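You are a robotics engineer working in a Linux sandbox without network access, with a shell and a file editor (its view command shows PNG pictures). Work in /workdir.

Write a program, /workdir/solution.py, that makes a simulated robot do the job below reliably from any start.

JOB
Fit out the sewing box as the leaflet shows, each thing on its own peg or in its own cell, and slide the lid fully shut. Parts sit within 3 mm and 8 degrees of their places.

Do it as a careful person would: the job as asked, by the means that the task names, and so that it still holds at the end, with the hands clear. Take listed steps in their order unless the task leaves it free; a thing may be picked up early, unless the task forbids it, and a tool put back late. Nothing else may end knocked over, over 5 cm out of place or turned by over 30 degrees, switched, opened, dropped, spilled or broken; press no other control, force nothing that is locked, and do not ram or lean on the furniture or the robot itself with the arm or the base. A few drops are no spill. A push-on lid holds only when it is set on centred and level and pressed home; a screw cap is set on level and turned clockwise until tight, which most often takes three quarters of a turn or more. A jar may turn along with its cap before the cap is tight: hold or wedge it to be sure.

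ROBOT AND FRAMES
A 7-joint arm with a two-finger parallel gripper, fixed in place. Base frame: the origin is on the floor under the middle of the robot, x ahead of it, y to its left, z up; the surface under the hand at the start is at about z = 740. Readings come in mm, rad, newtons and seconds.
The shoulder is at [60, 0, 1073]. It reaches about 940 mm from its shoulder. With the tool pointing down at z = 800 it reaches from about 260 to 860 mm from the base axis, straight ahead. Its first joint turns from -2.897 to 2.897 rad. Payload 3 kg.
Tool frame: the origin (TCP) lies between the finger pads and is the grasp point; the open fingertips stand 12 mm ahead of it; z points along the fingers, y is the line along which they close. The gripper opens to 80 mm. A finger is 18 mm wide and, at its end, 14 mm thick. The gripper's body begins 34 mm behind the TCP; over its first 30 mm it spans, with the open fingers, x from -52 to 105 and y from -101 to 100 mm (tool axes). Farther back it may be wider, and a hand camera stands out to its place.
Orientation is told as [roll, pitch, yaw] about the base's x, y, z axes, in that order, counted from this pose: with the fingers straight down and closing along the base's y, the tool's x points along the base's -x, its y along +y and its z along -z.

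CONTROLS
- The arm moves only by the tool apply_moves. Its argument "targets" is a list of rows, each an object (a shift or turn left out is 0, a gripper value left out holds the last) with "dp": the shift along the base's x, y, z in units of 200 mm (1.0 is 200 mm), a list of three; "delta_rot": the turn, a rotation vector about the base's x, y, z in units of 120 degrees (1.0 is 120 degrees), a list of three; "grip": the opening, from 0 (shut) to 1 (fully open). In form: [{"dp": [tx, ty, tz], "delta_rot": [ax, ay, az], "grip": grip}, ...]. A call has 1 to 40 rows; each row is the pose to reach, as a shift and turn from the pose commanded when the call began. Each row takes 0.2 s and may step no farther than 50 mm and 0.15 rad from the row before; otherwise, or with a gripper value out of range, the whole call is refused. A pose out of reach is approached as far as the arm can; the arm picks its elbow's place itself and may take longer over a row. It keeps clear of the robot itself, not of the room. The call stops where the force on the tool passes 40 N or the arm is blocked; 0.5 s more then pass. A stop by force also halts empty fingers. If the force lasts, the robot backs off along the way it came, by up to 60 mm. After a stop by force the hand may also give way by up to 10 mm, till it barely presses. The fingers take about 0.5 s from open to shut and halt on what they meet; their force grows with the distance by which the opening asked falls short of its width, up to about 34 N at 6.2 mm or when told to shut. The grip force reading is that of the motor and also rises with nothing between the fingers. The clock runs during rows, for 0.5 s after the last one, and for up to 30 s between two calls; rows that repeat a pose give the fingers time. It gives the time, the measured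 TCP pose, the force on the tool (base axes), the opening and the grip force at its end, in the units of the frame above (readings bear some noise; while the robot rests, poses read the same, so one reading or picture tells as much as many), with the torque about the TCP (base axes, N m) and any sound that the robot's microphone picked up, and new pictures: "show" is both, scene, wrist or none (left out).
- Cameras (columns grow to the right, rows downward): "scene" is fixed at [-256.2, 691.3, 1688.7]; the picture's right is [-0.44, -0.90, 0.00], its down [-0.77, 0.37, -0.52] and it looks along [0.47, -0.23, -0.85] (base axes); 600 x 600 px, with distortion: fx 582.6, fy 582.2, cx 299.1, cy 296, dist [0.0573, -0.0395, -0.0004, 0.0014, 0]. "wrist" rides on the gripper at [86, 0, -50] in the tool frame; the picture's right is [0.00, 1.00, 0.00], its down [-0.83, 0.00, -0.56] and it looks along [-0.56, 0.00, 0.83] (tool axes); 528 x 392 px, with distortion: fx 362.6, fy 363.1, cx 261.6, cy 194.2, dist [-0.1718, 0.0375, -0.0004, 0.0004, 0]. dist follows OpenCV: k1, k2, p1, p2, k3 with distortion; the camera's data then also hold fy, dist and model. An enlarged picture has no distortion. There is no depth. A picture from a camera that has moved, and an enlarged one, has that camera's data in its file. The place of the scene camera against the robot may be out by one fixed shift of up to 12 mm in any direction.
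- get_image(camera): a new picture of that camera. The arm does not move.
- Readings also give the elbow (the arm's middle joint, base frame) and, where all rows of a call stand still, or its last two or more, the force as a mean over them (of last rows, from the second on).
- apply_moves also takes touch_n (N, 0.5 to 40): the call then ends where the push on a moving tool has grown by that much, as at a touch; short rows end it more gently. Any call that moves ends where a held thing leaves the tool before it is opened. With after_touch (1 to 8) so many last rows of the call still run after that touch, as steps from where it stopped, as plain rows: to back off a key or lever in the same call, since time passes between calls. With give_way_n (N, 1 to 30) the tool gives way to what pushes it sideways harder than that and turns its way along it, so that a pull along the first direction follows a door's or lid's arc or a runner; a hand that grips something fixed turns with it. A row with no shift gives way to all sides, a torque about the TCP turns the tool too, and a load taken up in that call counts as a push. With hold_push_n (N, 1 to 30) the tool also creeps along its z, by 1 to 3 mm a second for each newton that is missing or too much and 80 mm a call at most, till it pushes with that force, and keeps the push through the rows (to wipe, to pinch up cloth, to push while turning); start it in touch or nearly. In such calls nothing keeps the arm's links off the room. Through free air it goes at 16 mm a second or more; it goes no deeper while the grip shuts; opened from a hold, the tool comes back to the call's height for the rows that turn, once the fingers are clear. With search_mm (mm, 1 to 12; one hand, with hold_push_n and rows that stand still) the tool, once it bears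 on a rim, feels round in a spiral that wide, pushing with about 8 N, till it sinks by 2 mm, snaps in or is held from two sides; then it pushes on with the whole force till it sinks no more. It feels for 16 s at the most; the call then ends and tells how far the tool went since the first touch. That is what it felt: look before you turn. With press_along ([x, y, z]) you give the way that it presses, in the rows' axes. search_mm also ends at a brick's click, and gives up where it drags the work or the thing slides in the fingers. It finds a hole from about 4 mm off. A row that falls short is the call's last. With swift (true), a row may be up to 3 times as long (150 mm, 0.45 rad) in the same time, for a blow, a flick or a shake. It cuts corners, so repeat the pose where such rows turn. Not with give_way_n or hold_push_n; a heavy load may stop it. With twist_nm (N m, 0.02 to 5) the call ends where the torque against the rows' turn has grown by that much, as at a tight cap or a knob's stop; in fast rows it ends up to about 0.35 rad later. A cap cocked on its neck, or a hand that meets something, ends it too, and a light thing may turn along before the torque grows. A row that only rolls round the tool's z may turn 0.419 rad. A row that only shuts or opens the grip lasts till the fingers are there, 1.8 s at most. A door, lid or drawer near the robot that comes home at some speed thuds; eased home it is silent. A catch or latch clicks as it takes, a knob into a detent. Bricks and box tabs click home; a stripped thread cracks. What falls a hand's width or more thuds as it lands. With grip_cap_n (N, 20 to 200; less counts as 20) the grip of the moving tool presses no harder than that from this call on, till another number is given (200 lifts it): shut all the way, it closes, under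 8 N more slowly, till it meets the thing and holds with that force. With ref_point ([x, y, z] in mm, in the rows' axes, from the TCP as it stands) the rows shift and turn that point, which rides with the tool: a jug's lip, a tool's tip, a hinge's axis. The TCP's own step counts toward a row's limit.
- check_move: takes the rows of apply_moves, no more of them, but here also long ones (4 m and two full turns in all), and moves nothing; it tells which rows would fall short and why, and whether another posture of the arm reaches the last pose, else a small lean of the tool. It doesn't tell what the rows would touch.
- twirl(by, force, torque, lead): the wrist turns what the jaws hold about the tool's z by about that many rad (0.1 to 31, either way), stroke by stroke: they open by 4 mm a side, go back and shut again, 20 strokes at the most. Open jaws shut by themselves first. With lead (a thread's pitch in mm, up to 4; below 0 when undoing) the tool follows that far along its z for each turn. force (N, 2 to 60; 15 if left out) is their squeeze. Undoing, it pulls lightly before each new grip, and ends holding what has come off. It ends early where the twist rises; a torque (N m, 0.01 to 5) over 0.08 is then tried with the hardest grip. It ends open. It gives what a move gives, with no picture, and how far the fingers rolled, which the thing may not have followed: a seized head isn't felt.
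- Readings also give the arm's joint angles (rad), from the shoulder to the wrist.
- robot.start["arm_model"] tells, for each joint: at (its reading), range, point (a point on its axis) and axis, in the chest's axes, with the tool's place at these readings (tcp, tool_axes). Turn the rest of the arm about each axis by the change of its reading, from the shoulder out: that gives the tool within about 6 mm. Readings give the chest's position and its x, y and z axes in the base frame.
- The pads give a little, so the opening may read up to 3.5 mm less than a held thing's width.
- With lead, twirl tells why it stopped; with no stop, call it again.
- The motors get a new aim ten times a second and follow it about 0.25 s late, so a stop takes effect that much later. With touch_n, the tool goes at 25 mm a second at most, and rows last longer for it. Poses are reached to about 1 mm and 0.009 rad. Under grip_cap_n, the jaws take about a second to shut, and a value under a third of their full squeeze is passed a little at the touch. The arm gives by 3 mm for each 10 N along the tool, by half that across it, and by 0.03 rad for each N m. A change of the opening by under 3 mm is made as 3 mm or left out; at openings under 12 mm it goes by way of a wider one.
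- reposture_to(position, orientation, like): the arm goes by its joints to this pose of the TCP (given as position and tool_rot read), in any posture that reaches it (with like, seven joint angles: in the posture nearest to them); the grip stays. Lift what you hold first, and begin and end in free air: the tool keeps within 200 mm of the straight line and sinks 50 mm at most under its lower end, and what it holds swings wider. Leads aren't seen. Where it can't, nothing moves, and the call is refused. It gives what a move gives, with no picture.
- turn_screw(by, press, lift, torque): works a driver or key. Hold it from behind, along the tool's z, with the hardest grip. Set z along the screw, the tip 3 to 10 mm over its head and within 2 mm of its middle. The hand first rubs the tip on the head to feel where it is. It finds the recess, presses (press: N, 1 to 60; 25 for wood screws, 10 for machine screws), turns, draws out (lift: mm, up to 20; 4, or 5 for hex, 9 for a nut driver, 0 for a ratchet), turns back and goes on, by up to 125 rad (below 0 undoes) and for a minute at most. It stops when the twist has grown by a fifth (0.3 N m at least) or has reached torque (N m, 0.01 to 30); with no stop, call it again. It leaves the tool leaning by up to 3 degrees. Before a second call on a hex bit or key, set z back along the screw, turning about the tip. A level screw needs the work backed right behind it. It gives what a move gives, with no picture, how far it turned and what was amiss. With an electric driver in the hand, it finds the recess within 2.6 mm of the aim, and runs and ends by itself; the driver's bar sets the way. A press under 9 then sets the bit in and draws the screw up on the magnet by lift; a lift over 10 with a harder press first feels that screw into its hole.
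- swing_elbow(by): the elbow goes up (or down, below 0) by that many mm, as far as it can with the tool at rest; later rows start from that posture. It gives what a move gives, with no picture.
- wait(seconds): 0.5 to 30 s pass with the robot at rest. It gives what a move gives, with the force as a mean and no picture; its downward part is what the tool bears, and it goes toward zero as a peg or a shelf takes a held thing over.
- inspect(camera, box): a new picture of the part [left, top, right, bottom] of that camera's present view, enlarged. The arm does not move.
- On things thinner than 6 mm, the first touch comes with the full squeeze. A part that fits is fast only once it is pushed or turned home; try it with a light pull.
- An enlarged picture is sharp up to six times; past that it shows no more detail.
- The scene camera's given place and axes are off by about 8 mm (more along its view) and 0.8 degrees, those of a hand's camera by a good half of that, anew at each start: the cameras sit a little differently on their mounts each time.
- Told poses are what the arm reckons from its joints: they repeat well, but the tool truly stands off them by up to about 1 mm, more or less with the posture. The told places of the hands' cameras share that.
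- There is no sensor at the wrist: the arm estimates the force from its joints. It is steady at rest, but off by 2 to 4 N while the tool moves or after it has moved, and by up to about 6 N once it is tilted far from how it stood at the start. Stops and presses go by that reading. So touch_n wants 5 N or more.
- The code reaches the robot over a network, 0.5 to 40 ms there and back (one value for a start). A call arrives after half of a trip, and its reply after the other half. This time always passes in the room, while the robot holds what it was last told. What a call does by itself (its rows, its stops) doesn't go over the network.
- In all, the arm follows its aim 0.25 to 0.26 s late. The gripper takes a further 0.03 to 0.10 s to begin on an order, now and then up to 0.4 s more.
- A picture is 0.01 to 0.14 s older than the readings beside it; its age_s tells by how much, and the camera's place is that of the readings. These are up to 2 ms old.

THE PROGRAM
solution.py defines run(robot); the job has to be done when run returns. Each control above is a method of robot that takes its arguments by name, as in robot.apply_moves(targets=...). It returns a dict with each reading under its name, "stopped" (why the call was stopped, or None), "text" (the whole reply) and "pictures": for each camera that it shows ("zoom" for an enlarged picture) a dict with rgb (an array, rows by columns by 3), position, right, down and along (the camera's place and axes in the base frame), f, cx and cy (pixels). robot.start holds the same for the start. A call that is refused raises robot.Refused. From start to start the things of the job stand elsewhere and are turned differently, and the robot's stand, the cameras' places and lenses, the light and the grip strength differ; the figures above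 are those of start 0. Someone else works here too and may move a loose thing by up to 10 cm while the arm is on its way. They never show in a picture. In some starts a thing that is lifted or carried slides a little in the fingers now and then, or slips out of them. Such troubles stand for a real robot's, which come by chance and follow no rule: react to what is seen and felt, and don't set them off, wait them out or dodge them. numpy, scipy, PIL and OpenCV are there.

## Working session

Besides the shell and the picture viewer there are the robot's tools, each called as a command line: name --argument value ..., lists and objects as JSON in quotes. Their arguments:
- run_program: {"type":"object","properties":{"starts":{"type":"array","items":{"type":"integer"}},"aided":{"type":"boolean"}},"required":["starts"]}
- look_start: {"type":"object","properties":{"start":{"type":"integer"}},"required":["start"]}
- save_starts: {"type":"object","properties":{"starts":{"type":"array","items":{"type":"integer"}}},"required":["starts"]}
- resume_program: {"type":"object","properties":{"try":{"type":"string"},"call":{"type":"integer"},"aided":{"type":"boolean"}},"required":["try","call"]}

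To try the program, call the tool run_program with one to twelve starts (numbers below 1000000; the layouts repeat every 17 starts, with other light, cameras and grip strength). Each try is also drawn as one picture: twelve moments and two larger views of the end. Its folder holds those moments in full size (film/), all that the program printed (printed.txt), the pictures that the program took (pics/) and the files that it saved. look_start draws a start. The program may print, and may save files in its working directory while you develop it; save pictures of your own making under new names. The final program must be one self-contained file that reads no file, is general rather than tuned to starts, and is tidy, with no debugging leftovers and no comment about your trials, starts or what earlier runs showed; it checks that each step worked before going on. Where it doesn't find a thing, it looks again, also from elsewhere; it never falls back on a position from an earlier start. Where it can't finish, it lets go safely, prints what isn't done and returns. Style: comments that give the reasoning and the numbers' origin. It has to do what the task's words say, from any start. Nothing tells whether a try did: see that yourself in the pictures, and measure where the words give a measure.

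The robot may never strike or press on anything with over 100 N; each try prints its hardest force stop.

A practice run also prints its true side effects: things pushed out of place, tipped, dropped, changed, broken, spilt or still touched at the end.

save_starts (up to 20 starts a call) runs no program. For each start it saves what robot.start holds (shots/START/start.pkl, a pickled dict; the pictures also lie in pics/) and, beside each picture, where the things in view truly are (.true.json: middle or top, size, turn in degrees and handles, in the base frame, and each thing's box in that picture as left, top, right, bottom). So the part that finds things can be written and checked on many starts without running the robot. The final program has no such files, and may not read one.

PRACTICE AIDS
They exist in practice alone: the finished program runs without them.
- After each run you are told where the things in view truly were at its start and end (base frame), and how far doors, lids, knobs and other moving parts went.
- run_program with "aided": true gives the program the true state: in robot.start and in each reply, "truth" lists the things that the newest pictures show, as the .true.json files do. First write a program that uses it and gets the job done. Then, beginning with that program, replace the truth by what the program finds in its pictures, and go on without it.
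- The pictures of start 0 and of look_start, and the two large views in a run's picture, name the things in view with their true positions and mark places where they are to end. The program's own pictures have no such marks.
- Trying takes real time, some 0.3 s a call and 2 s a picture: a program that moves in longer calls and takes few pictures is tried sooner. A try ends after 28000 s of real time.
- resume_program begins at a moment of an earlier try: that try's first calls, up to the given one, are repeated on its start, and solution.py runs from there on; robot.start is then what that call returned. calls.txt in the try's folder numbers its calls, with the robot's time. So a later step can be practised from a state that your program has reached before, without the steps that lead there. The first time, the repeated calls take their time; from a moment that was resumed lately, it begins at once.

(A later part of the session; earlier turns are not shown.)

```bash
cd /workdir && cat src/c_vision.py
```

```text
# ---------------------------------------------------------------- pictures

# The wrist camera in the tool frame, from its told place beside the TCP's reading.
MOUNT = frame(Y, (-0.827, 0, -0.5622), (-0.5622, 0, 0.827), (86.2, 0, -50.5))

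# Hue from, hue to (degrees) and least saturation, once the board is given its
# usual blue.  Taken from pictures of the kit, with room for shade and glare.
COLOURS = {
    "board": (192, 236, 0.17), "pink": (300, 346, 0.28), "orange": (5, 31, 0.60),
    "green": (100, 175, 0.30), "purple": (243, 290, 0.32), "brass": (20, 100, 0.35),
    "yellow": (39, 62, 0.45), "red": (345, 372, 0.45), "wood": (20, 46, 0.17),
    "brown": (-25, 38, 0.20), "deep blue": (195, 230, 0.30),
}
BOARD_BLUE = np.array([0.725, 0.99, 1.32])
PLAN_HALF, PLAN_STEP = 1200, 2
MARGIN = 40     # px by which a picture grows all round as its distortion is taken out


def finger_shape(opening):
    """Pads, shanks and mounts of both fingers in the tool frame, a little oversize."""
    fingers = Shape(1)
    for s in (-1, 1):
        for low, high, top, bottom in ((-0.5, 16, -8, 13.5), (4, 22, -16, -8), (9, 28, -40, -16)):
            fingers.solid((-11, 11), (s * (opening / 2 + low), s * (opening / 2 + high)), (top, bottom))
    return fingers


@lru_cache(maxsize=2)
def lens_maps(fx, fy, cx, cy, dist, width, height):
    """Maps that take the distortion out."""
    told = np.array([[fx, 0, cx], [0, fy, cy], [0, 0, 1]])
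    plain = np.array([[fx, 0, cx + MARGIN], [0, fx, cy + MARGIN], [0, 0, 1]])
    return cv2.initUndistortRectifyMap(told, np.array(dist), None, plain,
                                       (width + 2 * MARGIN, height + 2 * MARGIN), cv2.CV_32FC1)


def told_pose(picture):
    return frame(picture["right"], picture["down"], picture["along"], picture["position"])


def sample(image, pixels):
    """The image's values at the nearest pixels."""
    u = np.clip(np.rint(pixels[..., 0]).astype(int), 0, image.shape[1] - 1)
    v = np.clip(np.rint(pixels[..., 1]).astype(int), 0, image.shape[0] - 1)
    return image[v, u]


def warmth(rgb):
    return (rgb[..., 0] + rgb[..., 1] - 2 * rgb[..., 2]) / (rgb[..., 0] + rgb[..., 1] + rgb[..., 2] + 10)


class Camera:
    """What has been learned about a camera: its mount's error, its colour cast,
    and how clearly it shows edges (1 for a good camera)."""

    def __init__(self):
        self.error = np.eye(4)
        self.clarity = 1.0
        self.gains = np.ones(3)
        self.table_warmth = 0.0

    def balance(self, pictures):
        pixels = np.vstack([p["rgb"][::4, ::4].reshape(-1, 3) for p in pictures]).astype(float)
        blue = pixels[(pixels[:, 2] > 1.25 * pixels[:, 0] + 5) & (pixels[:, 1] > pixels[:, 0])]
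        if len(blue) > 200:
            tint = np.median(blue / blue.mean(1, keepdims=True), axis=0)
            self.gains = BOARD_BLUE / tint
        pixels *= self.gains
        pale = warmth(pixels[pixels.mean(1) > 80])
        if (abs(pale) < 0.06).sum() > 200:
            self.table_warmth = np.median(pale[abs(pale) < 0.06])


class View:
    """One picture, free of distortion, with the pose that it was taken from."""

    def __init__(self, picture, camera, opening=None):
        self.camera = camera
        self.told = told_pose(picture)
        self.tool = self.told @ inv(MOUNT)
        self.fingers = None if opening is None else finger_shape(opening)
        self.f, self.centre = picture["f"], np.array([picture["cx"], picture["cy"]])
        self.rgb = picture["rgb"]
        height, width = self.rgb.shape[:2]
        rows, columns = np.indices((height, width))
        if "dist" in picture:
            columns, rows = lens_maps(self.f, picture["fy"], *self.centre, tuple(picture["dist"]),
                                      width, height)
            self.rgb = cv2.remap(self.rgb, columns, rows, cv2.INTER_CUBIC, borderMode=cv2.BORDER_REPLICATE)
            self.centre = self.centre + MARGIN
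        self.valid = (columns > 2) & (columns < width - 3) & (rows > 2) & (rows < height - 3)
        self.valid[[0, -1]] = self.valid[:, [0, -1]] = False
        self.masks = {}

    @property
    def pose(self):
        return self.told @ self.camera.error

    @property
    def eye(self):
        return self.pose[:3, 3]

    def project(self, points):
        pose = self.pose
        local = (points - pose[:3, 3]) @ pose[:3, :3]
        return self.f * local[..., :2] / np.maximum(local[..., 2:], 1) + self.centre

    def meet(self, pixels, z):
        """Where the lines of sight through these pixels reach height z."""
        rays = np.c_[(pixels - self.centre) / self.f, np.ones(len(pixels))] @ self.pose[:3, :3].T
        return self.eye + rays * (z - self.eye[2]) / np.minimum(rays[:, 2:], -1e-3)

    def scale(self, point):
        """Pixels per mm at a point."""
        return self.f / max((point - self.eye) @ self.pose[:3, 2], 20)

    def sees(self, points, cover=()):
        """Which points are in the picture and behind neither fingers nor cover."""
        seen = sample(self.valid, self.project(points))
        screens = [(thing.shape, thing.pose) for thing in cover]
        for shape, pose in screens + [(self.fingers, self.tool)] * bool(self.fingers):
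            if not seen.any():
                break
            back = inv(pose)
            local, eye = carry(back, points[seen]), carry(back, self.eye)
            if shape is self.fingers or (norm(np.cross(unit(local - eye), shape.middle - eye), axis=1)
                                         < shape.radius).any():
                seen[seen] = ~shape.hides(local, eye)
        return seen

    def from_above(self, image, z):
        """The image laid on the level z, as a plan of the robot's surroundings."""
        corners = np.float32([(0, 0), (400, 0), (400, 300), (0, 300)])
        onto = np.float32((self.meet(corners, z)[:, :2] + PLAN_HALF) / PLAN_STEP)
        size = (2 * PLAN_HALF // PLAN_STEP,) * 2
        return cv2.warpPerspective(image * self.valid, cv2.getPerspectiveTransform(corners, onto), size)

    @cached_property
    def tones(self):
        """The picture with the root taken, so that edges in shade count too."""
        return cv2.GaussianBlur(np.sqrt(self.rgb.astype(np.float32) + 4), (0, 0), 0.7)

    def mask(self, colour):
        """How much each pixel has this colour, from 0 to 255."""
        if colour not in self.masks:
            rgb = cv2.GaussianBlur(self.rgb, (0, 0), 0.8) * self.camera.gains.astype(np.float32)
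            hue, saturation, _ = cv2.split(cv2.cvtColor(rgb, cv2.COLOR_RGB2HSV))
            if colour == "cream":
                # A bobbin is about 0.07 warmer than the table, wood 0.3 or more.
                warmer = warmth(rgb) - self.camera.table_warmth
                share = ramp(warmer, 0.015, 0.04) * ramp(warmer, 0.27, 0.2)
            else:
                low, high, least = COLOURS[colour]
                off = abs(wrap(hue - (low + high) / 2)) - (high - low) / 2
                share = ramp(off, 3, -3) * ramp(saturation, least - 0.06, least + 0.06)
            if colour == "brass":
                share = np.maximum(share, self.rgb[..., 1] > 235)       # it mirrors the lamps
            self.masks[colour] = (255 * share).astype(np.uint8)
        return self.masks[colour]

    @cached_property
    def plain_board(self):
        """Pixels well inside the board, whose printed grid is no edge of a thing."""
        board = cv2.morphologyEx(self.mask("board"), cv2.MORPH_CLOSE, np.ones((3, 3)))
        return cv2.erode(board, np.ones((5, 5))) > 200

    @cached_property
    def grain(self):
        """Edge normals as complex numbers of twice their angle, for a quick search."""
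        gx, gy = (cv2.Sobel(self.tones, cv2.CV_32F, *order, scale=1 / 8) for order in ((1, 0), (0, 1)))
        xx, yy, xy = (gx * gx).sum(2), (gy * gy).sum(2), (gx * gy).sum(2)
        power = xx + yy
        weight = ~self.plain_board / (power + 0.5 * cv2.GaussianBlur(power, (0, 0), 1.5) + 0.08)
        both = cv2.GaussianBlur(np.dstack([xx - yy, 2 * xy]) * weight[..., None], (0, 0), 1.0)
        return both.view(np.complex64)[..., 0]

    def edges_across(self, pixels, normals, reach, most):
        """The strongest edges within reach along each normal: offsets (px) and weights."""
        offsets = np.arange(-np.ceil(reach) - 1, np.ceil(reach) + 1.1, 0.5)
        spots = pixels[:, None] + normals[:, None] * offsets[:, None]
        aside = 1.3 * (normals @ [[0, 1], [-1, 0]])[:, None]
        left, middle, right = (cv2.remap(self.tones, (spots + s * aside).astype(np.float32), None,
                                         cv2.INTER_LINEAR, borderMode=cv2.BORDER_REPLICATE)
                               for s in (-1, 0, 1))
        mean = (left + middle + right) / 3
        slope = norm(mean[:, 2:] - mean[:, :-2], axis=2)
        askew = norm(left - right, axis=2)[:, 2:-2] / 2.6
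        before, peak, after = slope[:, :-2], slope[:, 1:-1], slope[:, 2:]
        where = offsets[2:-2] + 0.25 * (before - after) / np.minimum(before - 2 * peak + after, -1e-6)
        weight = peak ** 2 / (peak ** 2 + 4 * askew ** 2 + 0.05) * (0.6 + 0.4 * np.tanh(peak))
        weight *= (peak >= before) & (peak > after) & ~sample(self.plain_board, spots[:, 2:-2])
        best = np.argsort(-weight, axis=1)[:, :most]
        weight = np.take_along_axis(weight, best, 1)
        return np.where(weight > 0, np.take_along_axis(where, best, 1), 0), weight


# ------------------------------------------------------------ fitting poses

class Match:
    """A shape's outline in one view, with the picture's edges found near it."""

    def __init__(self, view, shape, pose, cover, reach):
        points, ways, outward = shape.outline(carry(inv(pose), view.eye))
        points, ways = carry(pose, points), ways @ pose[:3, :3].T
        pixels = view.project(points)
        tangents = view.project(points + 0.1 * ways) - pixels
        centre = carry(pose, shape.middle)
        self.view, self.scale = view, view.scale(centre)
        keep = view.sees(points, cover) & (norm(tangents, axis=1) > 0.025 * self.scale)
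        self.count = keep.sum()
        if not self.count:
            return
        self.pixels, self.points = pixels[keep], points[keep]
        normals = unit(tangents[keep]) @ [[0, 1], [-1, 0]]
        side = (view.project(self.points + 0.1 * outward[keep] @ pose[:3, :3].T) - self.pixels) * normals
        self.normals = normals
        self.outward = normals * np.sign(side.sum(1).round(6))[:, None]
        span = max(2.0, reach * self.scale)
        self.offsets, self.weights = view.edges_across(self.pixels, normals, span, 3 + int(span / 3))
        # How each sample moves along its normal (px) as the pose is nudged.
        axes = view.pose[:3, :3]
        local = (self.points - view.eye) @ axes
        pull = np.c_[normals, -(normals * local[:, :2]).sum(1) / local[:, 2]] * view.f / local[:, 2:]
        self.by_camera = -np.c_[pull, np.cross(local, pull)]
        pull = pull @ axes.T
        self.by_pose = np.c_[pull, np.cross(self.points - centre, pull)]

    def nearest(self, moved, width):
        """Each sample's likeliest edge after moving so far: its offset and weight."""
        weights = self.weights * np.exp(-0.5 * ((self.offsets - moved[:, None]) / width) ** 2)
        best = np.arange(self.count), weights.argmax(1)
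        return self.offsets[best], weights[best]

    def support(self):
        """For each sample, from 0 to 1, how clear an edge lies right on it."""
        return self.nearest(np.zeros(self.count), self.width(0.3))[1]

    def width(self, mm):
        return np.hypot(0.6, mm * self.scale)


def match_all(views, shape, pose, cover, reach):
    matches = [Match(view, shape, pose, cover, reach) for view in views]
    return [match for match in matches if match.count]


def best_step(matches, spread, reach):
    """The nudge that lays the outline best on the edges, by shrinking random search.

    Plain descent would catch on the wrong one of two parallel edges.
    """
    mean, root = np.zeros(6), np.eye(6)
    picks = [RANDOM.permutation(m.count)[:500 // len(matches)] for m in matches]
    for mm in reach * np.array([0.25, 0.18, 0.12, 0.08, 0.05, 0.04]):
        trials = mean + RANDOM.normal(size=(700, 6)) @ root.T
        score = -0.5 * (trials ** 2).sum(1)
        for m, pick in zip(matches, picks):
            pitch = m.width(mm) / 2
            bins = np.arange(-reach * m.scale - 4, reach * m.scale + 4, pitch)
            near = np.exp(-0.125 * ((m.offsets[pick, None] - bins[:, None]) / pitch) ** 2)
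            table = (m.weights[pick, None] * near).max(2)
            moved = trials @ (m.by_pose[pick] @ spread).T
            index = np.clip(np.rint((moved - bins[0]) / pitch).astype(int), 0, len(bins) - 1)
            score += table[np.arange(len(pick)), index].sum(1)
        elite = trials[np.argsort(-score)[:30]]
        mean, root = elite[:10].mean(0), np.linalg.cholesky(1.5 * np.cov(elite.T) + 1e-4 * np.eye(6))
    return spread @ mean


def spread_of(shifts, degrees, along=np.eye(3), about=np.eye(3), lever=np.zeros(3)):
    """How far a pose may be off, along three axes and about three, as a matrix.
    The lever runs from the point that the thing turns about to its middle."""
    spread = np.zeros((6, 6))
    spread[:3, :3], spread[3:, 3:] = along * shifts, about * np.radians(degrees)
    spread[:3, 3:] = np.cross(spread[3:, 3:].T, lever).T
    return spread


def refine(shape, pose, views, spread, cover=()):
    """The pose near the given one that fits the views' edges best."""
    reach = min(16.0, 2.2 * max(norm(spread[:3], 2), shape.radius * norm(spread[3:], 2)))
    total = np.zeros(6)
    while reach > 2.5:
        matches = match_all(views, shape, pose, cover, reach)
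        if not matches:
            return pose
        step = best_step(matches, spread * (1 if not total.any() else 0.3), reach)
        pose, total = nudge(pose, step, carry(pose, shape.middle)), total + step
        reach *= 0.3
    for mm in (0.6, 0.3, 0.2):
        matches = match_all(views, shape, pose, cover, 3 * mm)
        # Neighbouring samples err together, so each counts as good to 1.5 px only.
        prior = inv(spread @ spread.T) * 1.5 ** 2
        step = np.zeros(6)
        for _ in range(3):
            left, right = prior.copy(), -prior @ total
            for m in matches:
                offsets, weights = m.nearest(m.by_pose @ step, m.width(mm))
                left += m.by_pose.T * weights @ m.by_pose
                right += m.by_pose.T * weights @ offsets
            step = np.linalg.solve(left, right)
        pose, total = nudge(pose, step, carry(pose, shape.middle)), total + step
    return pose


def calibrate(camera, shape, pose, views, cover=()):
    """Learn the camera's error on its mount from a thing seen with the hand turned
    in several ways; gives the thing's pose.  Each view is first fitted alone,
    because the error (up to about 10 mm and 0.8 degrees) puts them at odds."""
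    alone = [refine(shape, pose, [view], spread_of(6, 1), cover) for view in views]
    prior = np.diag(np.r_[[30] * 3, [0.003, 0.003, 0.2], [10] * 3, [0.02] * 3] ** -2.0)
    for mm in (0.6, 0.6, 0.4, 0.3, 0.2):
        left, right, centre = prior.copy(), np.zeros(12), carry(pose, shape.middle)
        for view, own in zip(views, alone):
            for m in match_all([view], shape, own, cover, 3 * mm):
                offsets, weights = m.nearest(np.zeros(m.count), m.width(mm))
                offsets = offsets + m.by_pose @ np.r_[carry(own, shape.middle) - centre, rotvec(pose, own)]
                both = np.c_[m.by_pose, m.by_camera]
                left += both.T * weights @ both
                right += both.T * weights @ offsets
        step = np.linalg.solve(left, right)
        pose = nudge(pose, step[:6], centre)
        camera.error = camera.error @ nudge(np.eye(4), step[6:], np.zeros(3))
        alone = [refine(shape, pose, [view], spread_of(1, 0.2), cover) for view in views]
    return pose
```

```bash
cd /workdir && cat src/d_things.py
```

```text
# ------------------------------------------------------------------ things

def stances(*rests):
    """Turns in which a thing may rest, from (axis, tilt, sweep, count): tilted so
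    about that axis, then turned to count headings over sweep degrees."""
    return [turn(Z, sweep * i / count) @ turn(axis, tilt)
            for axis, tilt, sweep, count in rests for i in range(count)]


def half_turn(axis, z=0.0):
    return shift(z=z) @ turn(axis, 180) @ shift(z=-z)


class Grip:
    """A way to hold a thing: the tool's pose in the thing's frame, the width
    between the pads, and a cost that grows as the hold gets less sure."""

    def __init__(self, pose, width, cost=0.0):
        self.pose, self.width, self.cost = pose, width, cost


def pinch(point, closing, tilt, width, cost):
    """The grip with the middle of the fingertips at a point, closing along that
    heading (0 is the thing's y) and tilted so far about the closing line."""
    return Grip(shift(*point) @ turn(Z, closing) @ turn(Y, tilt) @ DOWN @ shift(z=-TIP), width, cost)


def barrel_grips(width, low, high, tilts, closings=(0,), at=(0, 0)):
    """Grips across a round body that is about that wide from low to high."""
    grips, heights = [], np.arange(low + 0.25, high, 0.5)
    axis = np.c_[np.tile(at, (len(heights), 1)), heights]
    for tilt, closing, depth in itertools.product(tilts, closings, (3.5, 5, 7, 10, 14)):
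        grip = pinch((*at, high - depth if abs(tilt) < 90 else low + depth), closing, tilt, width, 0)
        x, _, z = carry(inv(grip.pose), axis).T
        on_pad = 0.5 * ((abs(x) < 9) & (z < TIP) & (z > TIP - 18)).sum()
        if on_pad >= 3:
            grip.cost = 24 / min(on_pad, 12) - 2
            grips.append(grip)
    return grips


def waist_grips(width, waist, offsets, tilts):
    """Grips across a lying round body, at its waist or so far off it; the fingertips reach past its axis."""
    return [Grip(shift(z=waist + offset) @ turn(Y, side * tilt) @ DOWN @ shift(z=past - TIP),
                 width, 12 / past - 1.5 + offset / 3)
            for offset, tilt, side, past in itertools.product(offsets, tilts, (-1, 1), (2, 4, 7))]


def end_grips(radius, height):
    """Grips on the two flat ends of a spool, to get a lying one out of a tight spot."""
    return [Grip(shift(radius - depth, 0, height / 2) @ turn(Y, 90) @ turn(Z, 90) @ DOWN @ shift(z=-TIP),
                 height, 24 / depth) for depth in (4, 6, 9, 13)]


def divider_grips(offsets, ribs=()):
    """By its faces from above; lying flat it offers only its long edges, or a pair of ribs."""
    grips = [pinch((x, 0, DIVIDER_HEIGHT - depth), closing, tilt, 5, abs(x) / 8 + 14 / depth - 1)
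             for x in offsets for depth in (9, 14) for closing in (0, 180) for tilt in range(-45, 46, 15)]
    for x, side, closing, tilt in itertools.product(offsets, (-1, 1), (0, 180), (-50, -45, -40, 0, 40, 45, 50)):
        # The pads' corner leads; it stays 0.9 mm over what the plate lies on.
        flat = turn(X, 90 * side) @ shift(z=-DIVIDER_HEIGHT / 2)
        grip = pinch((1.5 * x, 0, 9 * abs(np.sin(np.radians(tilt))) - 1.6), closing, tilt, 0, 0)
        grips.append(Grip(inv(flat) @ grip.pose, DIVIDER_HEIGHT, 8))
    for x, side, tilt in itertools.product(ribs, (-1, 1), (35, 40, 45, 50, 60, 75, 90, 105, 120)):
        # The pads' corner leads; it stays 1 mm clear of the plate.
        point = x, -3.5 - 9 * abs(np.cos(np.radians(tilt))), 24 if tilt <= 50 else 17
        grips.append(pinch(point, 90 * side, -side * tilt, 13.5, 6))
    return grips


def block_grips():
    """Its cell leaves no room beside it, so it is best held by two of its pins."""
    grips = []
    for flip, tilt in itertools.product((0, 180), (-30, -15, 0, 15, 30)):
        for depth in (5, 7, 10):
            z, cost = PIN_TOP - depth, 24 / depth - 2
            grips += [pinch((0, y, z), 90 + flip, tilt, 36.2, cost + 0.5) for y in (-19, 19)]
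            grips += [pinch((x, 0, z), flip, tilt, 43.2, cost + 0.5) for x in (-15.5, 15.5)]
        grips += [pinch((0, 0, 8), closing + flip, tilt, width, 0) for closing, width in ((90, 56), (0, 66))]
    return grips


class Kind:
    """What a sort of thing looks like, how it may rest and how it may be held.

    rests: the stances that a search tries; the first is the usual one.
    wobble: how far (degrees, about its own axes) it may be from the nearest of them.
    twins: half turns that only its small details tell from the true pose.
    alike: turns that make no difference to it.
    above: the height from which on it has its colour.
    """

    def __init__(self, name, shape, colour, rests, wobble=7, twins=(), alike=(), above=0, grips=()):
        self.name, self.shape, self.colour, self.grips = name, shape, colour, grips
        self.wobble, self.twins, self.alike = wobble, twins, list(alike) or [np.eye(4)]
        self.core = shape.core[shape.core[:, 2] > above][:40]
        self.stances = [self.grounded(stance) for stance in stances(*rests)]
        self.usual = rests[0][3]
        self.is_round = self.usual == 1
        # For each stance a point near the middle, then a dozen more to test for colour.
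        anchor = self.core[norm(self.core - self.core.mean(0), axis=1).argmin()]
        self.probes = np.array([carry(stance, np.vstack([anchor, self.core[:12]])) for stance in self.stances])

    def grounded(self, stance):
        points = np.vstack([self.shape.edges[:, :3], self.shape.skin])
        return shift(z=-carry(stance, points)[:, 2].min()) @ stance

    def nearest(self, pose, other):
        """Of the poses that look like this one, the one turned least from the other.
        So the block's pins keep their order, and the hand makes no needless turn."""
        return min((pose @ same for same in self.alike), key=lambda p: norm(rotvec(other, p)))


UPRIGHT, LEANING = (X, 0, 0, 1), (X, 20, 360, 8)
SPOOL_RESTS = [UPRIGHT, LEANING, (X, 44, 360, 12), (X, 70, 360, 12), (X, 90, 180, 12)]
SPINS = stances((X, 0, 360, 24))
TILTS, STEEP_TILTS = [-45, -30, -22, -15, -7, 0, 7, 15, 22, 30, 45], [52, 60, 68, 75, 80, 85, 90]


def spool_kind(name, colour, flange, thread, height, lip, bore):
    either_end = SPINS + [spin @ half_turn(Y, height / 2) for spin in SPINS]
    grips = (barrel_grips(2 * flange, 0, height, TILTS) + end_grips(flange, height)
             + waist_grips(2 * flange, height / 2, (0, height / 3), STEEP_TILTS))
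    return Kind(name, spool_shape(flange, thread, height, lip, bore), colour, SPOOL_RESTS,
                alike=either_end, grips=grips)


DIVIDER_TURNS = [half_turn(axis, DIVIDER_HEIGHT / 2) for axis in (X, Y, Z)]
BOX = Kind("box", box_shape(), "brown", [(X, 0, 180, 60)], (0.1, 0.1, 1.5), [half_turn(Z)], above=20)
RACK = Kind("divider holder", rack_shape(), "wood", [(X, 0, 180, 45)], (1, 1, 2))
# The knob is off the lid's middle: only pads before and behind it keep the nose from sinking.
LID = Kind("lid", lid_shape(), "brown",
           [(X, 0, 360, 120), *((axis, s * tilt, 360, 60) for axis, tilt in ((Y, 12), (X, 22)) for s in (-1, 1))],
           (4, 3, 1.5), above=3,
           grips=barrel_grips(23.8, 11.4, 22.1, range(-30, 31, 15), (90, 270), (KNOB_X, 0)))
LONG = Kind("long divider", divider_shape(109.5, (-SHORT_X, SHORT_X)), "wood",
            [(X, 0, 180, 72), (X, -90, 180, 72)], (6, 2, 1.5), DIVIDER_TURNS,
            grips=divider_grips((0, -18, 18), (-SHORT_X, SHORT_X)))
SHORT = Kind("short divider", divider_shape(SHORT_HALF, ()), "wood",
             [(X, 0, 180, 36), (X, 90, 180, 30), (Y, 90, 180, 18), (X, 60, 360, 36), (X, 30, 360, 36)], (8, 4, 4),
             alike=[np.eye(4)] + DIVIDER_TURNS, grips=divider_grips((0, -12, 12)))
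BLOCK = Kind("bobbin block", block_shape(), "wood", [(X, 0, 180, 30)], 4,
             alike=[np.eye(4), half_turn(Z)], grips=block_grips())
REELS = [spool_kind(f"{colour} reel", colour, 12.95, 12.1, 34, 2, 3.9)
         for colour in ("pink", "orange", "green", "purple")]
BOBBIN = spool_kind("bobbin", "cream", 10.1, 9.3, 11.7, 1, 3.1)
THIMBLE = Kind("thimble", thimble_shape(), "brass", [UPRIGHT, LEANING, (X, 86, 360, 24), (X, 180, 0, 1)], 7,
               [half_turn(X, 10.4)], SPINS, grips=barrel_grips(16.5, 1, 17, TILTS + list(range(135, 226, 15)))
               + waist_grips(16.5, 10, (0, 4, 8), STEEP_TILTS + [105]))
# The pads keep 30 degrees away from the tape's tab, which is at its x.
TAPE = Kind("tape measure", tape_shape(), "yellow", [UPRIGHT, LEANING, (X, 90, 180, 12)],
            grips=barrel_grips(50, 3, 15, (-30, -15, -7, 0, 7, 15, 30), np.r_[-60:61:10, 120:241:10]))
TAB = Shape(0.6).brick((24.8, 28), (-2.8, 2.8), (5.2, 12.8))
CUSHION = Kind("pincushion", cushion_shape(), "red", [UPRIGHT, LEANING, (X, 90, 360, 16)], above=17,
               alike=stances((X, 0, 360, 36)), grips=barrel_grips(49.6, 0, 13.7, TILTS))


class Thing:
    def __init__(self, shape, pose):
        self.shape, self.pose = shape, pose

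    @property
    def middle(self):
        return carry(self.pose, self.shape.middle)


def distance(things, points, most):
    """How far each point is from the nearest of the things, up to most."""
    flat = points.reshape(-1, 3)
    gaps, low, high = np.full(len(flat), float(most)), flat.min(0), flat.max(0)
    for thing in things:
        if norm(np.clip(thing.middle, low, high) - thing.middle) < thing.shape.radius + most:
            gaps = np.minimum(gaps, thing.shape.distance(carry(inv(thing.pose), flat), most))
    return gaps.reshape(points.shape[:-1])


class Part(Thing):
    """A thing of a known kind; its pose is None while it is not found."""

    def __init__(self, kind):
        super().__init__(kind.shape, None)
        self.kind = kind

    @property
    def can_roll(self):
        return self.kind.is_round and abs(self.pose[2, 2]) < 0.25


# --------------------------------------------------------------- searching

# A true thing has a likeness of 0.4 to 0.8; chance fits mostly stay under 0.3.
LIKELY, SURE = 0.3, 0.42


def likeness(kind, pose, views, cover=()):
    """From 0 to 1, how well the views bear out such a thing at this pose: its edges
    are there, its colour fills it, and that colour ends at its contour."""
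    edges, inside, outside = [], [], []
    for m in match_all(views, kind.shape, pose, cover, 1.0):
        # Edges of a rare direction count for more, or any two parallel lines would do.
        ways = np.rint(np.angle(m.normals @ [1, 1j]) * 4 / np.pi).astype(int) % 4
        shares = np.bincount(ways)[ways] ** -0.5
        weights = m.support() / m.view.camera.clarity
        edges.append(weights * shares / shares.mean())
        mask, core = m.view.mask(kind.colour), carry(pose, kind.core)
        inside.append(sample(mask, m.view.project(core[m.view.sees(core, cover)])) / 255)
        outside.append(1 - sample(mask, m.pixels + m.outward * (2 + m.scale))[m.outward.any(1)] / 255)
    if not edges:
        return 0.0
    edges, inside, outside = map(np.concatenate, (edges, inside, outside))
    if len(inside) < 4 or len(outside) < 5:
        return 0.0
    return edges.sum() / (len(edges) + 10) * min(1.0, inside.mean() / 0.8) * (0.45 + 0.55 * outside.mean())


def align_tab(tape, views):
    """Turn the tape measure's pose by up to 20 degrees, to where the views that face its tab show that best."""
    def fit(pose):
        matches = match_all(facing, TAB, pose, [tape], 1.0)
        return sum(m.support().sum() for m in matches) / (20 + sum(m.count for m in matches))

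    facing = [view for view in views if abs(heading(carry(inv(tape.pose), view.eye) - TAB.middle)) < 80]
    tape.pose = max((tape.pose @ turn(Z, degrees) for degrees in sorted(range(-20, 21), key=abs)), key=fit)


def propose(kind, count, view, level, allowed, cover):
    """Rough poses, with scores, where one view shows something like this kind resting
    at the given level in one of its first count stances; allowed(points) limits where."""
    mask, shape, probes = view.mask(kind.colour), kind.shape, kind.probes[:count]
    scale = view.scale(view.meet(view.centre[None], level)[0])
    size = 2 * round(4 * scale) + 1
    seeds = cv2.morphologyEx(mask, cv2.MORPH_OPEN, np.ones((3, 3)))
    seeds = (cv2.morphologyEx(seeds, cv2.MORPH_CLOSE, np.ones((size, size))) > 128) & view.valid
    stride = max(1, round(0.8 * shape.step * scale))
    pixels = np.argwhere(seeds[::stride, ::stride])[:, ::-1] * stride
    if not len(pixels):
        return []
    points = view.meet(pixels, level + shape.middle[2])
    keep = allowed(points)
    pixels = pixels[keep][view.sees(points[keep], cover)]

    def flat(offsets):
        return np.rint(offsets).astype(int) @ [1, mask.shape[1]]

    # Within a small tile of the picture, a moved thing is just a moved outline.
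    tiles, found = (pixels // (64 * max(1, scale))) @ [1, 100], []
    for tile in np.unique(tiles):
        spots = pixels[tiles == tile]
        origin = spots.mean(0)
        anchors = view.meet(np.tile(origin, (count, 1)), level + probes[:, 0, 2:])
        moves = anchors - probes[:, 0]
        offsets = flat(view.project(probes[:, 1:] + moves[:, None]) - origin)
        filled = mask.take(flat(spots)[:, None] + offsets[:, None], mode="clip").mean(2) / 255
        for i in np.nonzero(filled.max(1) > 0.7)[0]:
            pose, good = shift(*moves[i]) @ kind.stances[i], filled[i] > 0.7
            sight = unit((view.eye - carry(pose, shape.middle)) @ pose[:3, :3])
            starts, ends = view.project(carry(pose, shape.sketch(tuple(np.rint(8 * sight)))))
            ways = unit(ends - starts) @ [1, 1j]
            grain = view.grain.take(flat(spots[good])[:, None] + flat(starts - origin), mode="clip")
            score = filled[i, good] * np.maximum(-(grain * ways.conj() ** 2).real, 0).mean(1)
            best = view.meet(spots[good][[score.argmax()]], anchors[i, 2])[0]
            found.append((score.max(), shift(*(best - anchors[i])) @ pose, view))
    return found


def best_variant(kind, pose, views, cover):
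    """Of the pose, its twins and the nearest plain rest, the one that fits best,
    with its likeness.  The less likely ones have to fit clearly better."""
    shape, poses = kind.shape, [pose]
    if kind is LONG:
        # Its long edges fit as well when it is slid along them.
        slid = [pose @ shift(x) @ ends for x in np.arange(-40, 40, 2) for ends in (np.eye(4), half_turn(Z))]
        best = max(slid, key=lambda p: likeness(kind, p, views[:2], cover))
        poses = [refine(shape, best, views, spread_of(1, (2, 0.5, 0.5), about=best[:3, :3]), cover)]
    poses += [refine(shape, poses[0] @ twin, views, spread_of(0.8, 30 / shape.radius), cover) for twin in kind.twins]
    score, pose = max(((likeness(kind, p, views, cover) * (0.9 if p[2, 2] < -0.5 else 1), p) for p in poses),
                      key=lambda pair: pair[0])
    up = pose[2, :3]
    rest = min((np.sign(up[2] + 1e-9) * Z, unit([up[0], up[1], 0])), key=lambda axis: angle(axis, up))
    if angle(rest, up) < 20:
        lean = unit(np.cross(pose[:3, :3] @ rest, Z)) * np.radians(angle(rest, up))
        level = nudge(pose, np.r_[0, 0, 0, lean], carry(pose, shape.middle))
        level = refine(shape, level, views, spread_of(1, (0.02, 0.02, 60 / shape.radius)), cover)
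        if (level_score := likeness(kind, level, views, cover)) > 0.93 * score:
            return max(score, level_score), level
    return score, pose


def search(kind, views, levels, allowed, cover=(), wanted=1):
    """Poses of things of this kind in the views, as (likeness, pose), best first.
    The unusual stances are tried only if the usual ones leave a doubt."""
    shape, found = kind.shape, []
    for count in sorted({kind.usual, len(kind.stances)}):
        rough = [guess for view in views for level in levels
                 for guess in propose(kind, count, view, level, allowed, cover)]
        rough.sort(key=lambda guess: -guess[0])
        tried = []
        for score, pose, view in rough:
            if len(tried) == 4 + 4 * wanted or score < 0.4 * rough[0][0]:
                break
            middle = carry(pose, shape.middle)
            near = [other for other in tried if norm(carry(other, shape.middle) - middle) < 0.6 * shape.radius]
            sure = [other for like, other in found if like > SURE]
            if (len(near) >= 3 or any(norm(rotvec(other, pose)) < 0.05 for other in near)
                    or any(norm(carry(other, shape.middle) - middle) < 0.6 * shape.radius for other in sure)):
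                continue
            tried.append(pose)
            seeing = [v for v in views if v.sees(carry(pose, kind.core), cover).mean() > 0.4]
            seeing = sorted(seeing, key=lambda v: (v is not view, -v.scale(middle)))[:4]
            # One view leaves the distance open: the thing may stand a board's height lower.
            sight = unit(middle - view.eye)
            across = unit(np.cross(sight, view.pose[:3, 0]))
            axes = np.c_[across, np.cross(sight, across), sight]
            pose = refine(shape, pose, seeing, spread_of((1.5, 1.5, 6), kind.wobble, axes, pose[:3, :3]), cover)
            if (distance(cover, carry(pose, kind.core), 1) < 0).mean() < 0.3 \
                    and likeness(kind, pose, seeing, cover) > LIKELY / 2:
                found = distinct(kind, found + [best_variant(kind, pose, seeing, cover)])
            if sum(like > SURE for like, _ in found) >= wanted:
                return found
    return found


def distinct(kind, found):
    """The finds, best first, without those that overlap a better one."""
    kept = []
    for score, pose in sorted(found, key=lambda pair: -pair[0]):
        others = [Thing(kind.shape, other) for _, other in kept]
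        if (distance(others, carry(pose, kind.core), 3) < 2).mean() < 0.2:
            kept.append((score, pose))
    return kept


def plan_points(views, colours, z, least_area):
    """Points of the level z in big patches that most views show in these colours."""
    share = sum(view.from_above(np.maximum.reduce([view.mask(c) for c in colours]), z).astype(np.float32)
                for view in views)
    seen = sum(view.from_above(np.full_like(view.valid, 255, np.uint8), z).astype(np.float32) for view in views)
    patches = cv2.morphologyEx(np.uint8(share > 0.6 * seen + 1), cv2.MORPH_OPEN, np.ones((5, 5)))
    _, labels, stats, _ = cv2.connectedComponentsWithStats(patches)
    big = stats[:, cv2.CC_STAT_AREA] * PLAN_STEP ** 2 > least_area
    return np.argwhere(big[labels] & (labels > 0))[:, ::-1] * PLAN_STEP - PLAN_HALF


def find_board(views, top):
    """The blue board's pose, with y away from the robot; None if too little shows."""
    points = plan_points(views, ["deep blue"], top, 12000)
    if len(points) * PLAN_STEP ** 2 < 60000:
        return None
    middle, sides, degrees = cv2.minAreaRect(np.float32(points))
    pose = shift(*middle, top - BOARD_HEIGHT) @ turn(Z, degrees + 90 * (sides[0] < sides[1]))
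    return pose @ turn(Z, 180 * (pose[:2, 1] @ middle < 0))


def find_clutter(views, board):
    """Coloured heaps far bigger than any part, as 20 mm posts 60 mm high."""
    points = plan_points(views, ["pink", "yellow", "red", "green", "purple"], board[2, 3] + 30, 4000)
    clutter = Shape(1)
    for x, y in np.unique(points // 20, axis=0) * 20:
        clutter.solid((x, x + 20), (y, y + 20), (0, 60))
    return [Thing(clutter, shift(z=board[2, 3]))] if len(points) else []


def find_leaflet(views, board):
    """The leaflet behind the board, from points of its print that two views share.
    It leans back by 30 degrees and is 420 x 310 mm; all under it counts as solid."""
    sift, points = cv2.SIFT_create(contrastThreshold=0.01), [np.zeros((0, 3))]
    marks = [(view, *sift.detectAndCompute(view.rgb, np.uint8(view.valid))) for view in views]
    for (a, a_keys, a_codes), (b, b_keys, b_codes) in itertools.combinations(marks, 2):
        pairs = cv2.BFMatcher(crossCheck=True).match(a_codes, b_codes)
        u = unit(a.meet(np.array([a_keys[p.queryIdx].pt for p in pairs]), 0) - a.eye)
        v = unit(b.meet(np.array([b_keys[p.trainIdx].pt for p in pairs]), 0) - b.eye)
        normal = np.cross(u, v)
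        reach = (np.cross(b.eye - a.eye, v) * normal).sum(1) / (normal ** 2).sum(1)
        points.append((a.eye + u * reach[:, None])[(abs(unit(normal) @ (b.eye - a.eye)) < 1.2) & (reach > 50)])
    points = carry(inv(board), np.vstack(points))
    points = points[(points[:, 2] > 15) & (points[:, 1] > BOARD_HALF[1])]
    faces = [turn(Z, yaw) @ shift(y=foot) @ turn(X, -30)
             for yaw, foot in grid(np.arange(-25, 25, 0.5), np.arange(BOARD_HALF[1], 400, 2))]
    hits = [(abs(carry(inv(face), points)[:, 1]) < 2.5).sum() for face in faces]
    if max(hits) < 10:
        return []
    face = board @ faces[np.argmax(hits)]
    # Its pale ends hardly show, but the two dark sides of the box in its last panel do.
    sides = grid([73.5, 177.5], [0], np.arange(25, 76, 5))

    def darkness(x, view):
        points = carry(face @ shift(x), sides)
        left, on, right = (sample(view.tones[..., 1], view.project(points + off * face[:3, 0]))
                           for off in (-7, 0, 7))
        return (np.minimum(left, right) - on)[view.sees(points)].sum()

    x = max(np.arange(-250, 250, 1.5), key=lambda x: sum(darkness(x, view) for view in views))
    return [Thing(Shape(1).solid((-212, 212), (-2, 150), (0, 315)), face @ shift(x))]
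```

```bash
cd /workdir && cat src/e_arm.py
```

```text
# --------------------------------------------------------------------- arm

SHOULDER = np.array([60.0, 0.0, 1073.0])
OPEN = 80.0


def twist(poses):
    """The tool's turn about the upright (degrees), its lean left aside."""
    r = poses[..., :3, :3] @ DOWN[:3, :3]
    return np.degrees(np.arctan2(r[..., 1, 0] - r[..., 0, 1], r[..., 0, 0] + r[..., 1, 1]))


def bearing(points):
    return np.degrees(np.arctan2(points[..., 1], points[..., 0] - SHOULDER[0]))


def spin(poses):
    """How far the last joint is from the middle of its range, which spans 164 degrees each way."""
    return wrap(twist(poses) - bearing(poses[..., :3, 3]) - 45)


def span(points):
    """How far out the points are from the first joint's axis."""
    return norm((points - SHOULDER)[..., :2], axis=-1)


def strain(poses):
    """A cost for how awkward each tool pose is; infinite where it is out of reach.

    By the arm's model the wrist's centre lies 207 mm behind the TCP and 88 mm toward the
    shoulder.  Upper arm (327 mm) and forearm (393 mm) keep it 205 to 719 mm from the shoulder.
    The wrist bends back by 33 degrees at most, and near straight the arm may wind it round.
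    """
    def arccos(values):
        return np.degrees(np.arccos(np.clip(values, -1, 1)))

    ahead = poses[..., :3, 2]
    wrist = poses[..., :3, 3] - 207 * ahead - SHOULDER
    wrist = wrist - 88 * unit(wrist - (wrist * ahead).sum(-1, keepdims=True) * ahead)
    reach, outward = norm(wrist, axis=-1), unit(wrist * (1, 1, 0))
    # Angles from straight up; the forearm's own axis lies 12 degrees off the line from elbow to wrist.
    forearm = arccos(wrist[..., 2] / reach) + arccos((393 ** 2 + reach ** 2 - 327 ** 2) / (786 * reach)) + 12
    bend = 180 - np.degrees(np.arctan2((ahead * outward).sum(-1), -ahead[..., 2])) - forearm
    tilt, roll, turned = arccos(-ahead[..., 2]), arccos(poses[..., 2, 1]) - 90, abs(spin(poses))
    cost = (tilt / 25) ** 2 + (roll / 12) ** 2 + 4 * (
        ramp(reach, 665, 710) + ramp(reach, 275, 220) + ramp(turned, 110, 150) + ramp(bend, 10, -25))
    return np.where((reach > 710) | (reach < 220) | (turned > 150) | (tilt > 58) | (bend < -30), np.inf, cost)


def route(start, end, stride, least_span=0):
    """Poses on the way to end, at most stride mm and 0.13 rad apart: straight, but bowed out round
    the robot to the least span.  The hand turns that way round which keeps the last joint in its range."""
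    leans = [rotvec(turn(Z, twist(pose)) @ DOWN, pose) for pose in (start, end)]
    count = 1
    while True:
        poses = [start]
        for t in np.arange(1, count + 1) / count:
            point = (1 - t) * start[:3, 3] + t * end[:3, 3]
            point += unit((point - SHOULDER) * (1, 1, 0)) * max(0, least_span - span(point))
            upright = turn(Z, bearing(point) + 45 + (1 - t) * spin(start) + t * spin(end)) @ DOWN
            poses.append(nudge(upright, np.r_[point, (1 - t) * leans[0] + t * leans[1]], np.zeros(3)))
        excess = max(max(norm((b - a)[:3, 3]) / stride, norm(rotvec(a, b)) / 0.13)
                     for a, b in itertools.pairwise(poses))
        if excess <= 1:
            return poses[1:]
        count = int(count * excess) + 1


def raised(pose, z):
    """The pose lifted to at least that height."""
    return shift(z=max(0.0, z - pose[2, 3])) @ pose


@lru_cache(maxsize=100)
def hand_points(opening, fine):
    """Points on the hand in the tool frame, and the extra room that each should get.
    Without fine only the corners are given."""
    def between(low, high, step):
        return np.linspace(low, high, int((high - low) / step) + 2 if fine else 2)

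    # A finger by its z: half width, inner and outer face.  It is straight for
    # 18 mm from the tip and then bends outward to its mount.
    zs, halves, inners, outers = np.array([(-34, 11, 11, 26), (-22, 9, 10, 25), (-4, 9, 0, 15), (TIP, 9, 0, 14.3)]).T
    points = []
    for z in np.unique(np.r_[zs, between(zs[0], TIP, 2.5)]):
        half, inner, outer = (np.interp(z, zs, values) for values in (halves, inners, outers))
        xs, ys = between(-half, half, 3), between(inner, outer, 3)
        points += [(x, s * (opening / 2 + y), z) for x, y in grid(xs, ys) for s in (-1, 1)
                   if z == TIP or abs(x) == half or y == outer]
    fingers = len(points)
    # Body, the block at its back, the camera, and the wrist above them.
    for xs, ys, zs in (((-20, 20), (-101, 101), (-50, -35)), ((-32, 32), (-103, 103), (-100, -55)),
                       ((-52, -28), (-18, 18), (-75, -45)), ((70, 100), (-22, 22), (-69, -47)),
                       ((70, 110), (-22, 22), (-100, -66)), ((-55, 55), (-55, 55), (-280, -100))):
        block = grid(between(*xs, 12), between(*ys, 12), between(*zs, 25))
        points += [p for p in block if p[0] in xs or p[1] in ys or p[2] == zs[1]]
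    return np.array(points), 3.0 * (np.arange(len(points)) >= fingers)


def clearance(things, tools, opening, fine=True, most=10.0):
    """The least room, up to most, between the hand and the things at each tool pose."""
    points, extra = hand_points(round(opening), fine)
    spots = points @ tools[:, :3, :3].transpose(0, 2, 1) + tools[:, None, :3, 3]
    return np.minimum((distance(things, spots, most + 3) - extra).min(1), most)


class Dropped(Exception):
    """The held thing has left the fingers."""


class Arm:
    """Moves by absolute tool poses, in the frame in which the wrist camera's place is told."""

    def __init__(self, robot):
        self.robot = robot
        camera_says = told_pose(robot.start["pictures"]["wrist"]) @ inv(MOUNT)
        self.offset = camera_says[:3, 3] - robot.start["position"]
        self.read(robot.start)
        self.aim = self.pose
        self.load = 0.0         # the opening read as the held thing was gripped; 0 with empty fingers
        self.stalled = False    # whether the joints couldn't follow a move

    def read(self, reply):
        self.pose = shift(*(reply["position"] + self.offset))
        self.pose[:3, :3] = Rotation.from_euler("xyz", reply["tool_rot"]).as_matrix() @ DOWN[:3, :3]
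        self.opening, self.joints = reply["gripper_width"], reply["joint angles"]

    def rows(self, poses):
        return [{"dp": list((pose[:3, 3] - self.aim[:3, 3]) / 200),
                 "delta_rot": list(rotvec(self.aim, pose) / np.radians(120))} for pose in poses]

    def follow(self, poses, opening=None, **options):
        """Go through the poses; tells whether the last one was reached without a stop."""
        while poses:
            # A row tells its turn from where the call began, so keep that under half a turn.
            count = next((i for i, p in enumerate(poses[:40]) if norm(rotvec(self.aim, p)) > 2.8), 40)
            leg, poses = poses[:count], poses[count:]
            grip = {} if opening is None else {"grip": min(opening / OPEN, 1.0)}
            reply = self.robot.apply_moves(targets=[row | grip for row in self.rows(leg)], **options)
            self.read(reply)
            if self.load and self.opening < max(0.8, self.load / 2):
                self.aim = self.pose
                raise Dropped
            miss = np.r_[self.pose[:3, 3] - leg[-1][:3, 3], rotvec(leg[-1], self.pose)]
            if reply["stopped"] or norm(miss[:3]) > 2.5 or norm(miss[3:]) > 0.025:
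                self.aim = self.pose
                self.stalled |= "out of reach" in reply["text"] or "blocked" in str(reply["stopped"])
                return False
            # The next rows count from the pose commanded, which the readings only
            # scatter round: follow them slowly.
            self.aim = nudge(leg[-1], 0.25 * miss, leg[-1][:3, 3])
        return True

    def go(self, pose, stride=20):
        return self.follow(route(self.aim, pose, stride))

    def feel(self, pose, slow=15, touch=7):
        """Go there unless something is touched; the last slow mm at 10 mm/s,
        since the arm runs on for a quarter of a second after a touch."""
        way = self.aim[:3, 3] - pose[:3, 3]
        near = shift(*(unit(way) * slow)) @ pose
        poses = route(self.aim, near, 5) + route(near, pose, 2) if norm(way) > slow else route(self.aim, pose, 2)
        return self.follow(poses, touch_n=touch)

    def rise(self, mm):
        """Straight up, gently at first."""
        start = shift(z=min(mm, 12)) @ self.aim
        return self.follow(route(self.aim, start, 5) + route(start, shift(z=mm) @ self.aim, 20))

    def grip(self, opening):
        self.load = 0.0
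        self.read(self.robot.apply_moves(targets=[{"grip": min(opening / OPEN, 1.0)}]))

    def change_posture(self, control, **arguments):
        with contextlib.suppress(self.robot.Refused):
            self.read(control(**arguments))
        self.aim = self.pose

    def swing_elbow(self, mm):
        self.change_posture(self.robot.swing_elbow, by=mm)

    def unwind(self):
        """The arm picks its own posture and can wind its 3rd and 5th joints up toward their ends,
        where no pose is reached any more.  Then go high over everything and back to the first posture."""
        if self.stalled or abs(self.joints[2]) > 1.7 or abs(self.joints[4]) > 2.1:
            start = self.robot.start
            for _ in range(int(TABLE + 340 - self.aim[2, 3]) // 40):
                self.follow([shift(z=40) @ self.aim])
            self.change_posture(self.robot.reposture_to, position=start["position"],
                                orientation=start["tool_rot"], like=start["joint angles"])
            self.stalled = False


# ---------------------------------------------------------------- planning

class Options:
    """One end of a transfer: what each grip costs at each pose that the thing may have
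    there.  The costs start too low and are worked out only where they may matter."""

    def __init__(self, grips, poses, costs, obstacles, play, shunned=(), rolls=(0,)):
        """With rolls, the pads may also stand askew by so many degrees: closing, they tip the thing."""
        self.grips, self.obstacles, self.play = grips, obstacles, play
        square = np.array(poses) @ np.array([grip.pose for grip in grips])[:, None]
        self.tools = np.hstack([square @ shift(z=TIP - 3) @ turn(X, roll) @ shift(z=3 - TIP) for roll in rolls])
        askew = np.outer([grip.width for grip in grips], np.repeat(np.abs(rolls), len(poses))) / 50
        self.plain = strain(self.tools) + np.resize(costs, askew.shape[1]) + askew
        for tool in shunned:
            apart = abs(self.tools - tool)
            self.plain += 4 * ((apart[..., :3, :3].max((2, 3)) < 0.2) & (apart[..., :3, 3].max(2) < 15))
        self.costs, self.room = self.plain.copy(), np.zeros(self.plain.shape)
        self.least = self.costs.min(1)
        self.checks = np.zeros(self.plain.shape, int)

    def prefer(self, tool):
        """Charge for turning the hand away from this pose."""
        self.plain += abs(spin(self.tools) - spin(tool)) / 15
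        self.costs = self.plain.copy()

    def improve(self, g):
        """Check the best pose for this grip one step further; False if nothing is left to check."""
        best = self.costs[g].argmin()
        if self.checks[g, best] == 2:
            return False
        fine = bool(self.checks[g, best])
        cheapest = np.argsort(self.costs[g])[:50]
        some = [best] if fine else cheapest[(self.checks[g, cheapest] == 0) & np.isfinite(self.costs[g, cheapest])]
        room = clearance(self.obstacles, self.tools[g, some], self.grips[g].width + self.play, fine)
        crowding = np.where(room > 0.4, 12 / np.clip(room, 0.4, 8) - 1.5, np.inf)
        self.room[g, some], self.costs[g, some] = room, self.plain[g, some] + crowding
        self.checks[g, some] += 1
        self.least[g] = self.costs[g].min()
        return True


class Plan:
    """The cheapest grip that suits all ends; for each end the index of the thing's
    pose, the tool's pose and the room round the hand.  Its cost is infinite if none does."""

    def __init__(self, *ends):
        grips = ends[0].grips
        own = np.array([grip.cost for grip in grips])
        while True:
            totals = own + sum(end.least for end in ends)
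            g = totals.argmin()
            if np.isinf(totals[g]) or not any(end.improve(g) for end in ends):
                break
        self.cost, self.grip = totals[g], grips[g]
        self.picks = [end.costs[g].argmin() for end in ends]
        self.tools = [end.tools[g, i] for end, i in zip(ends, self.picks)]
        self.rooms = [end.room[g, i] for end, i in zip(ends, self.picks)]
```

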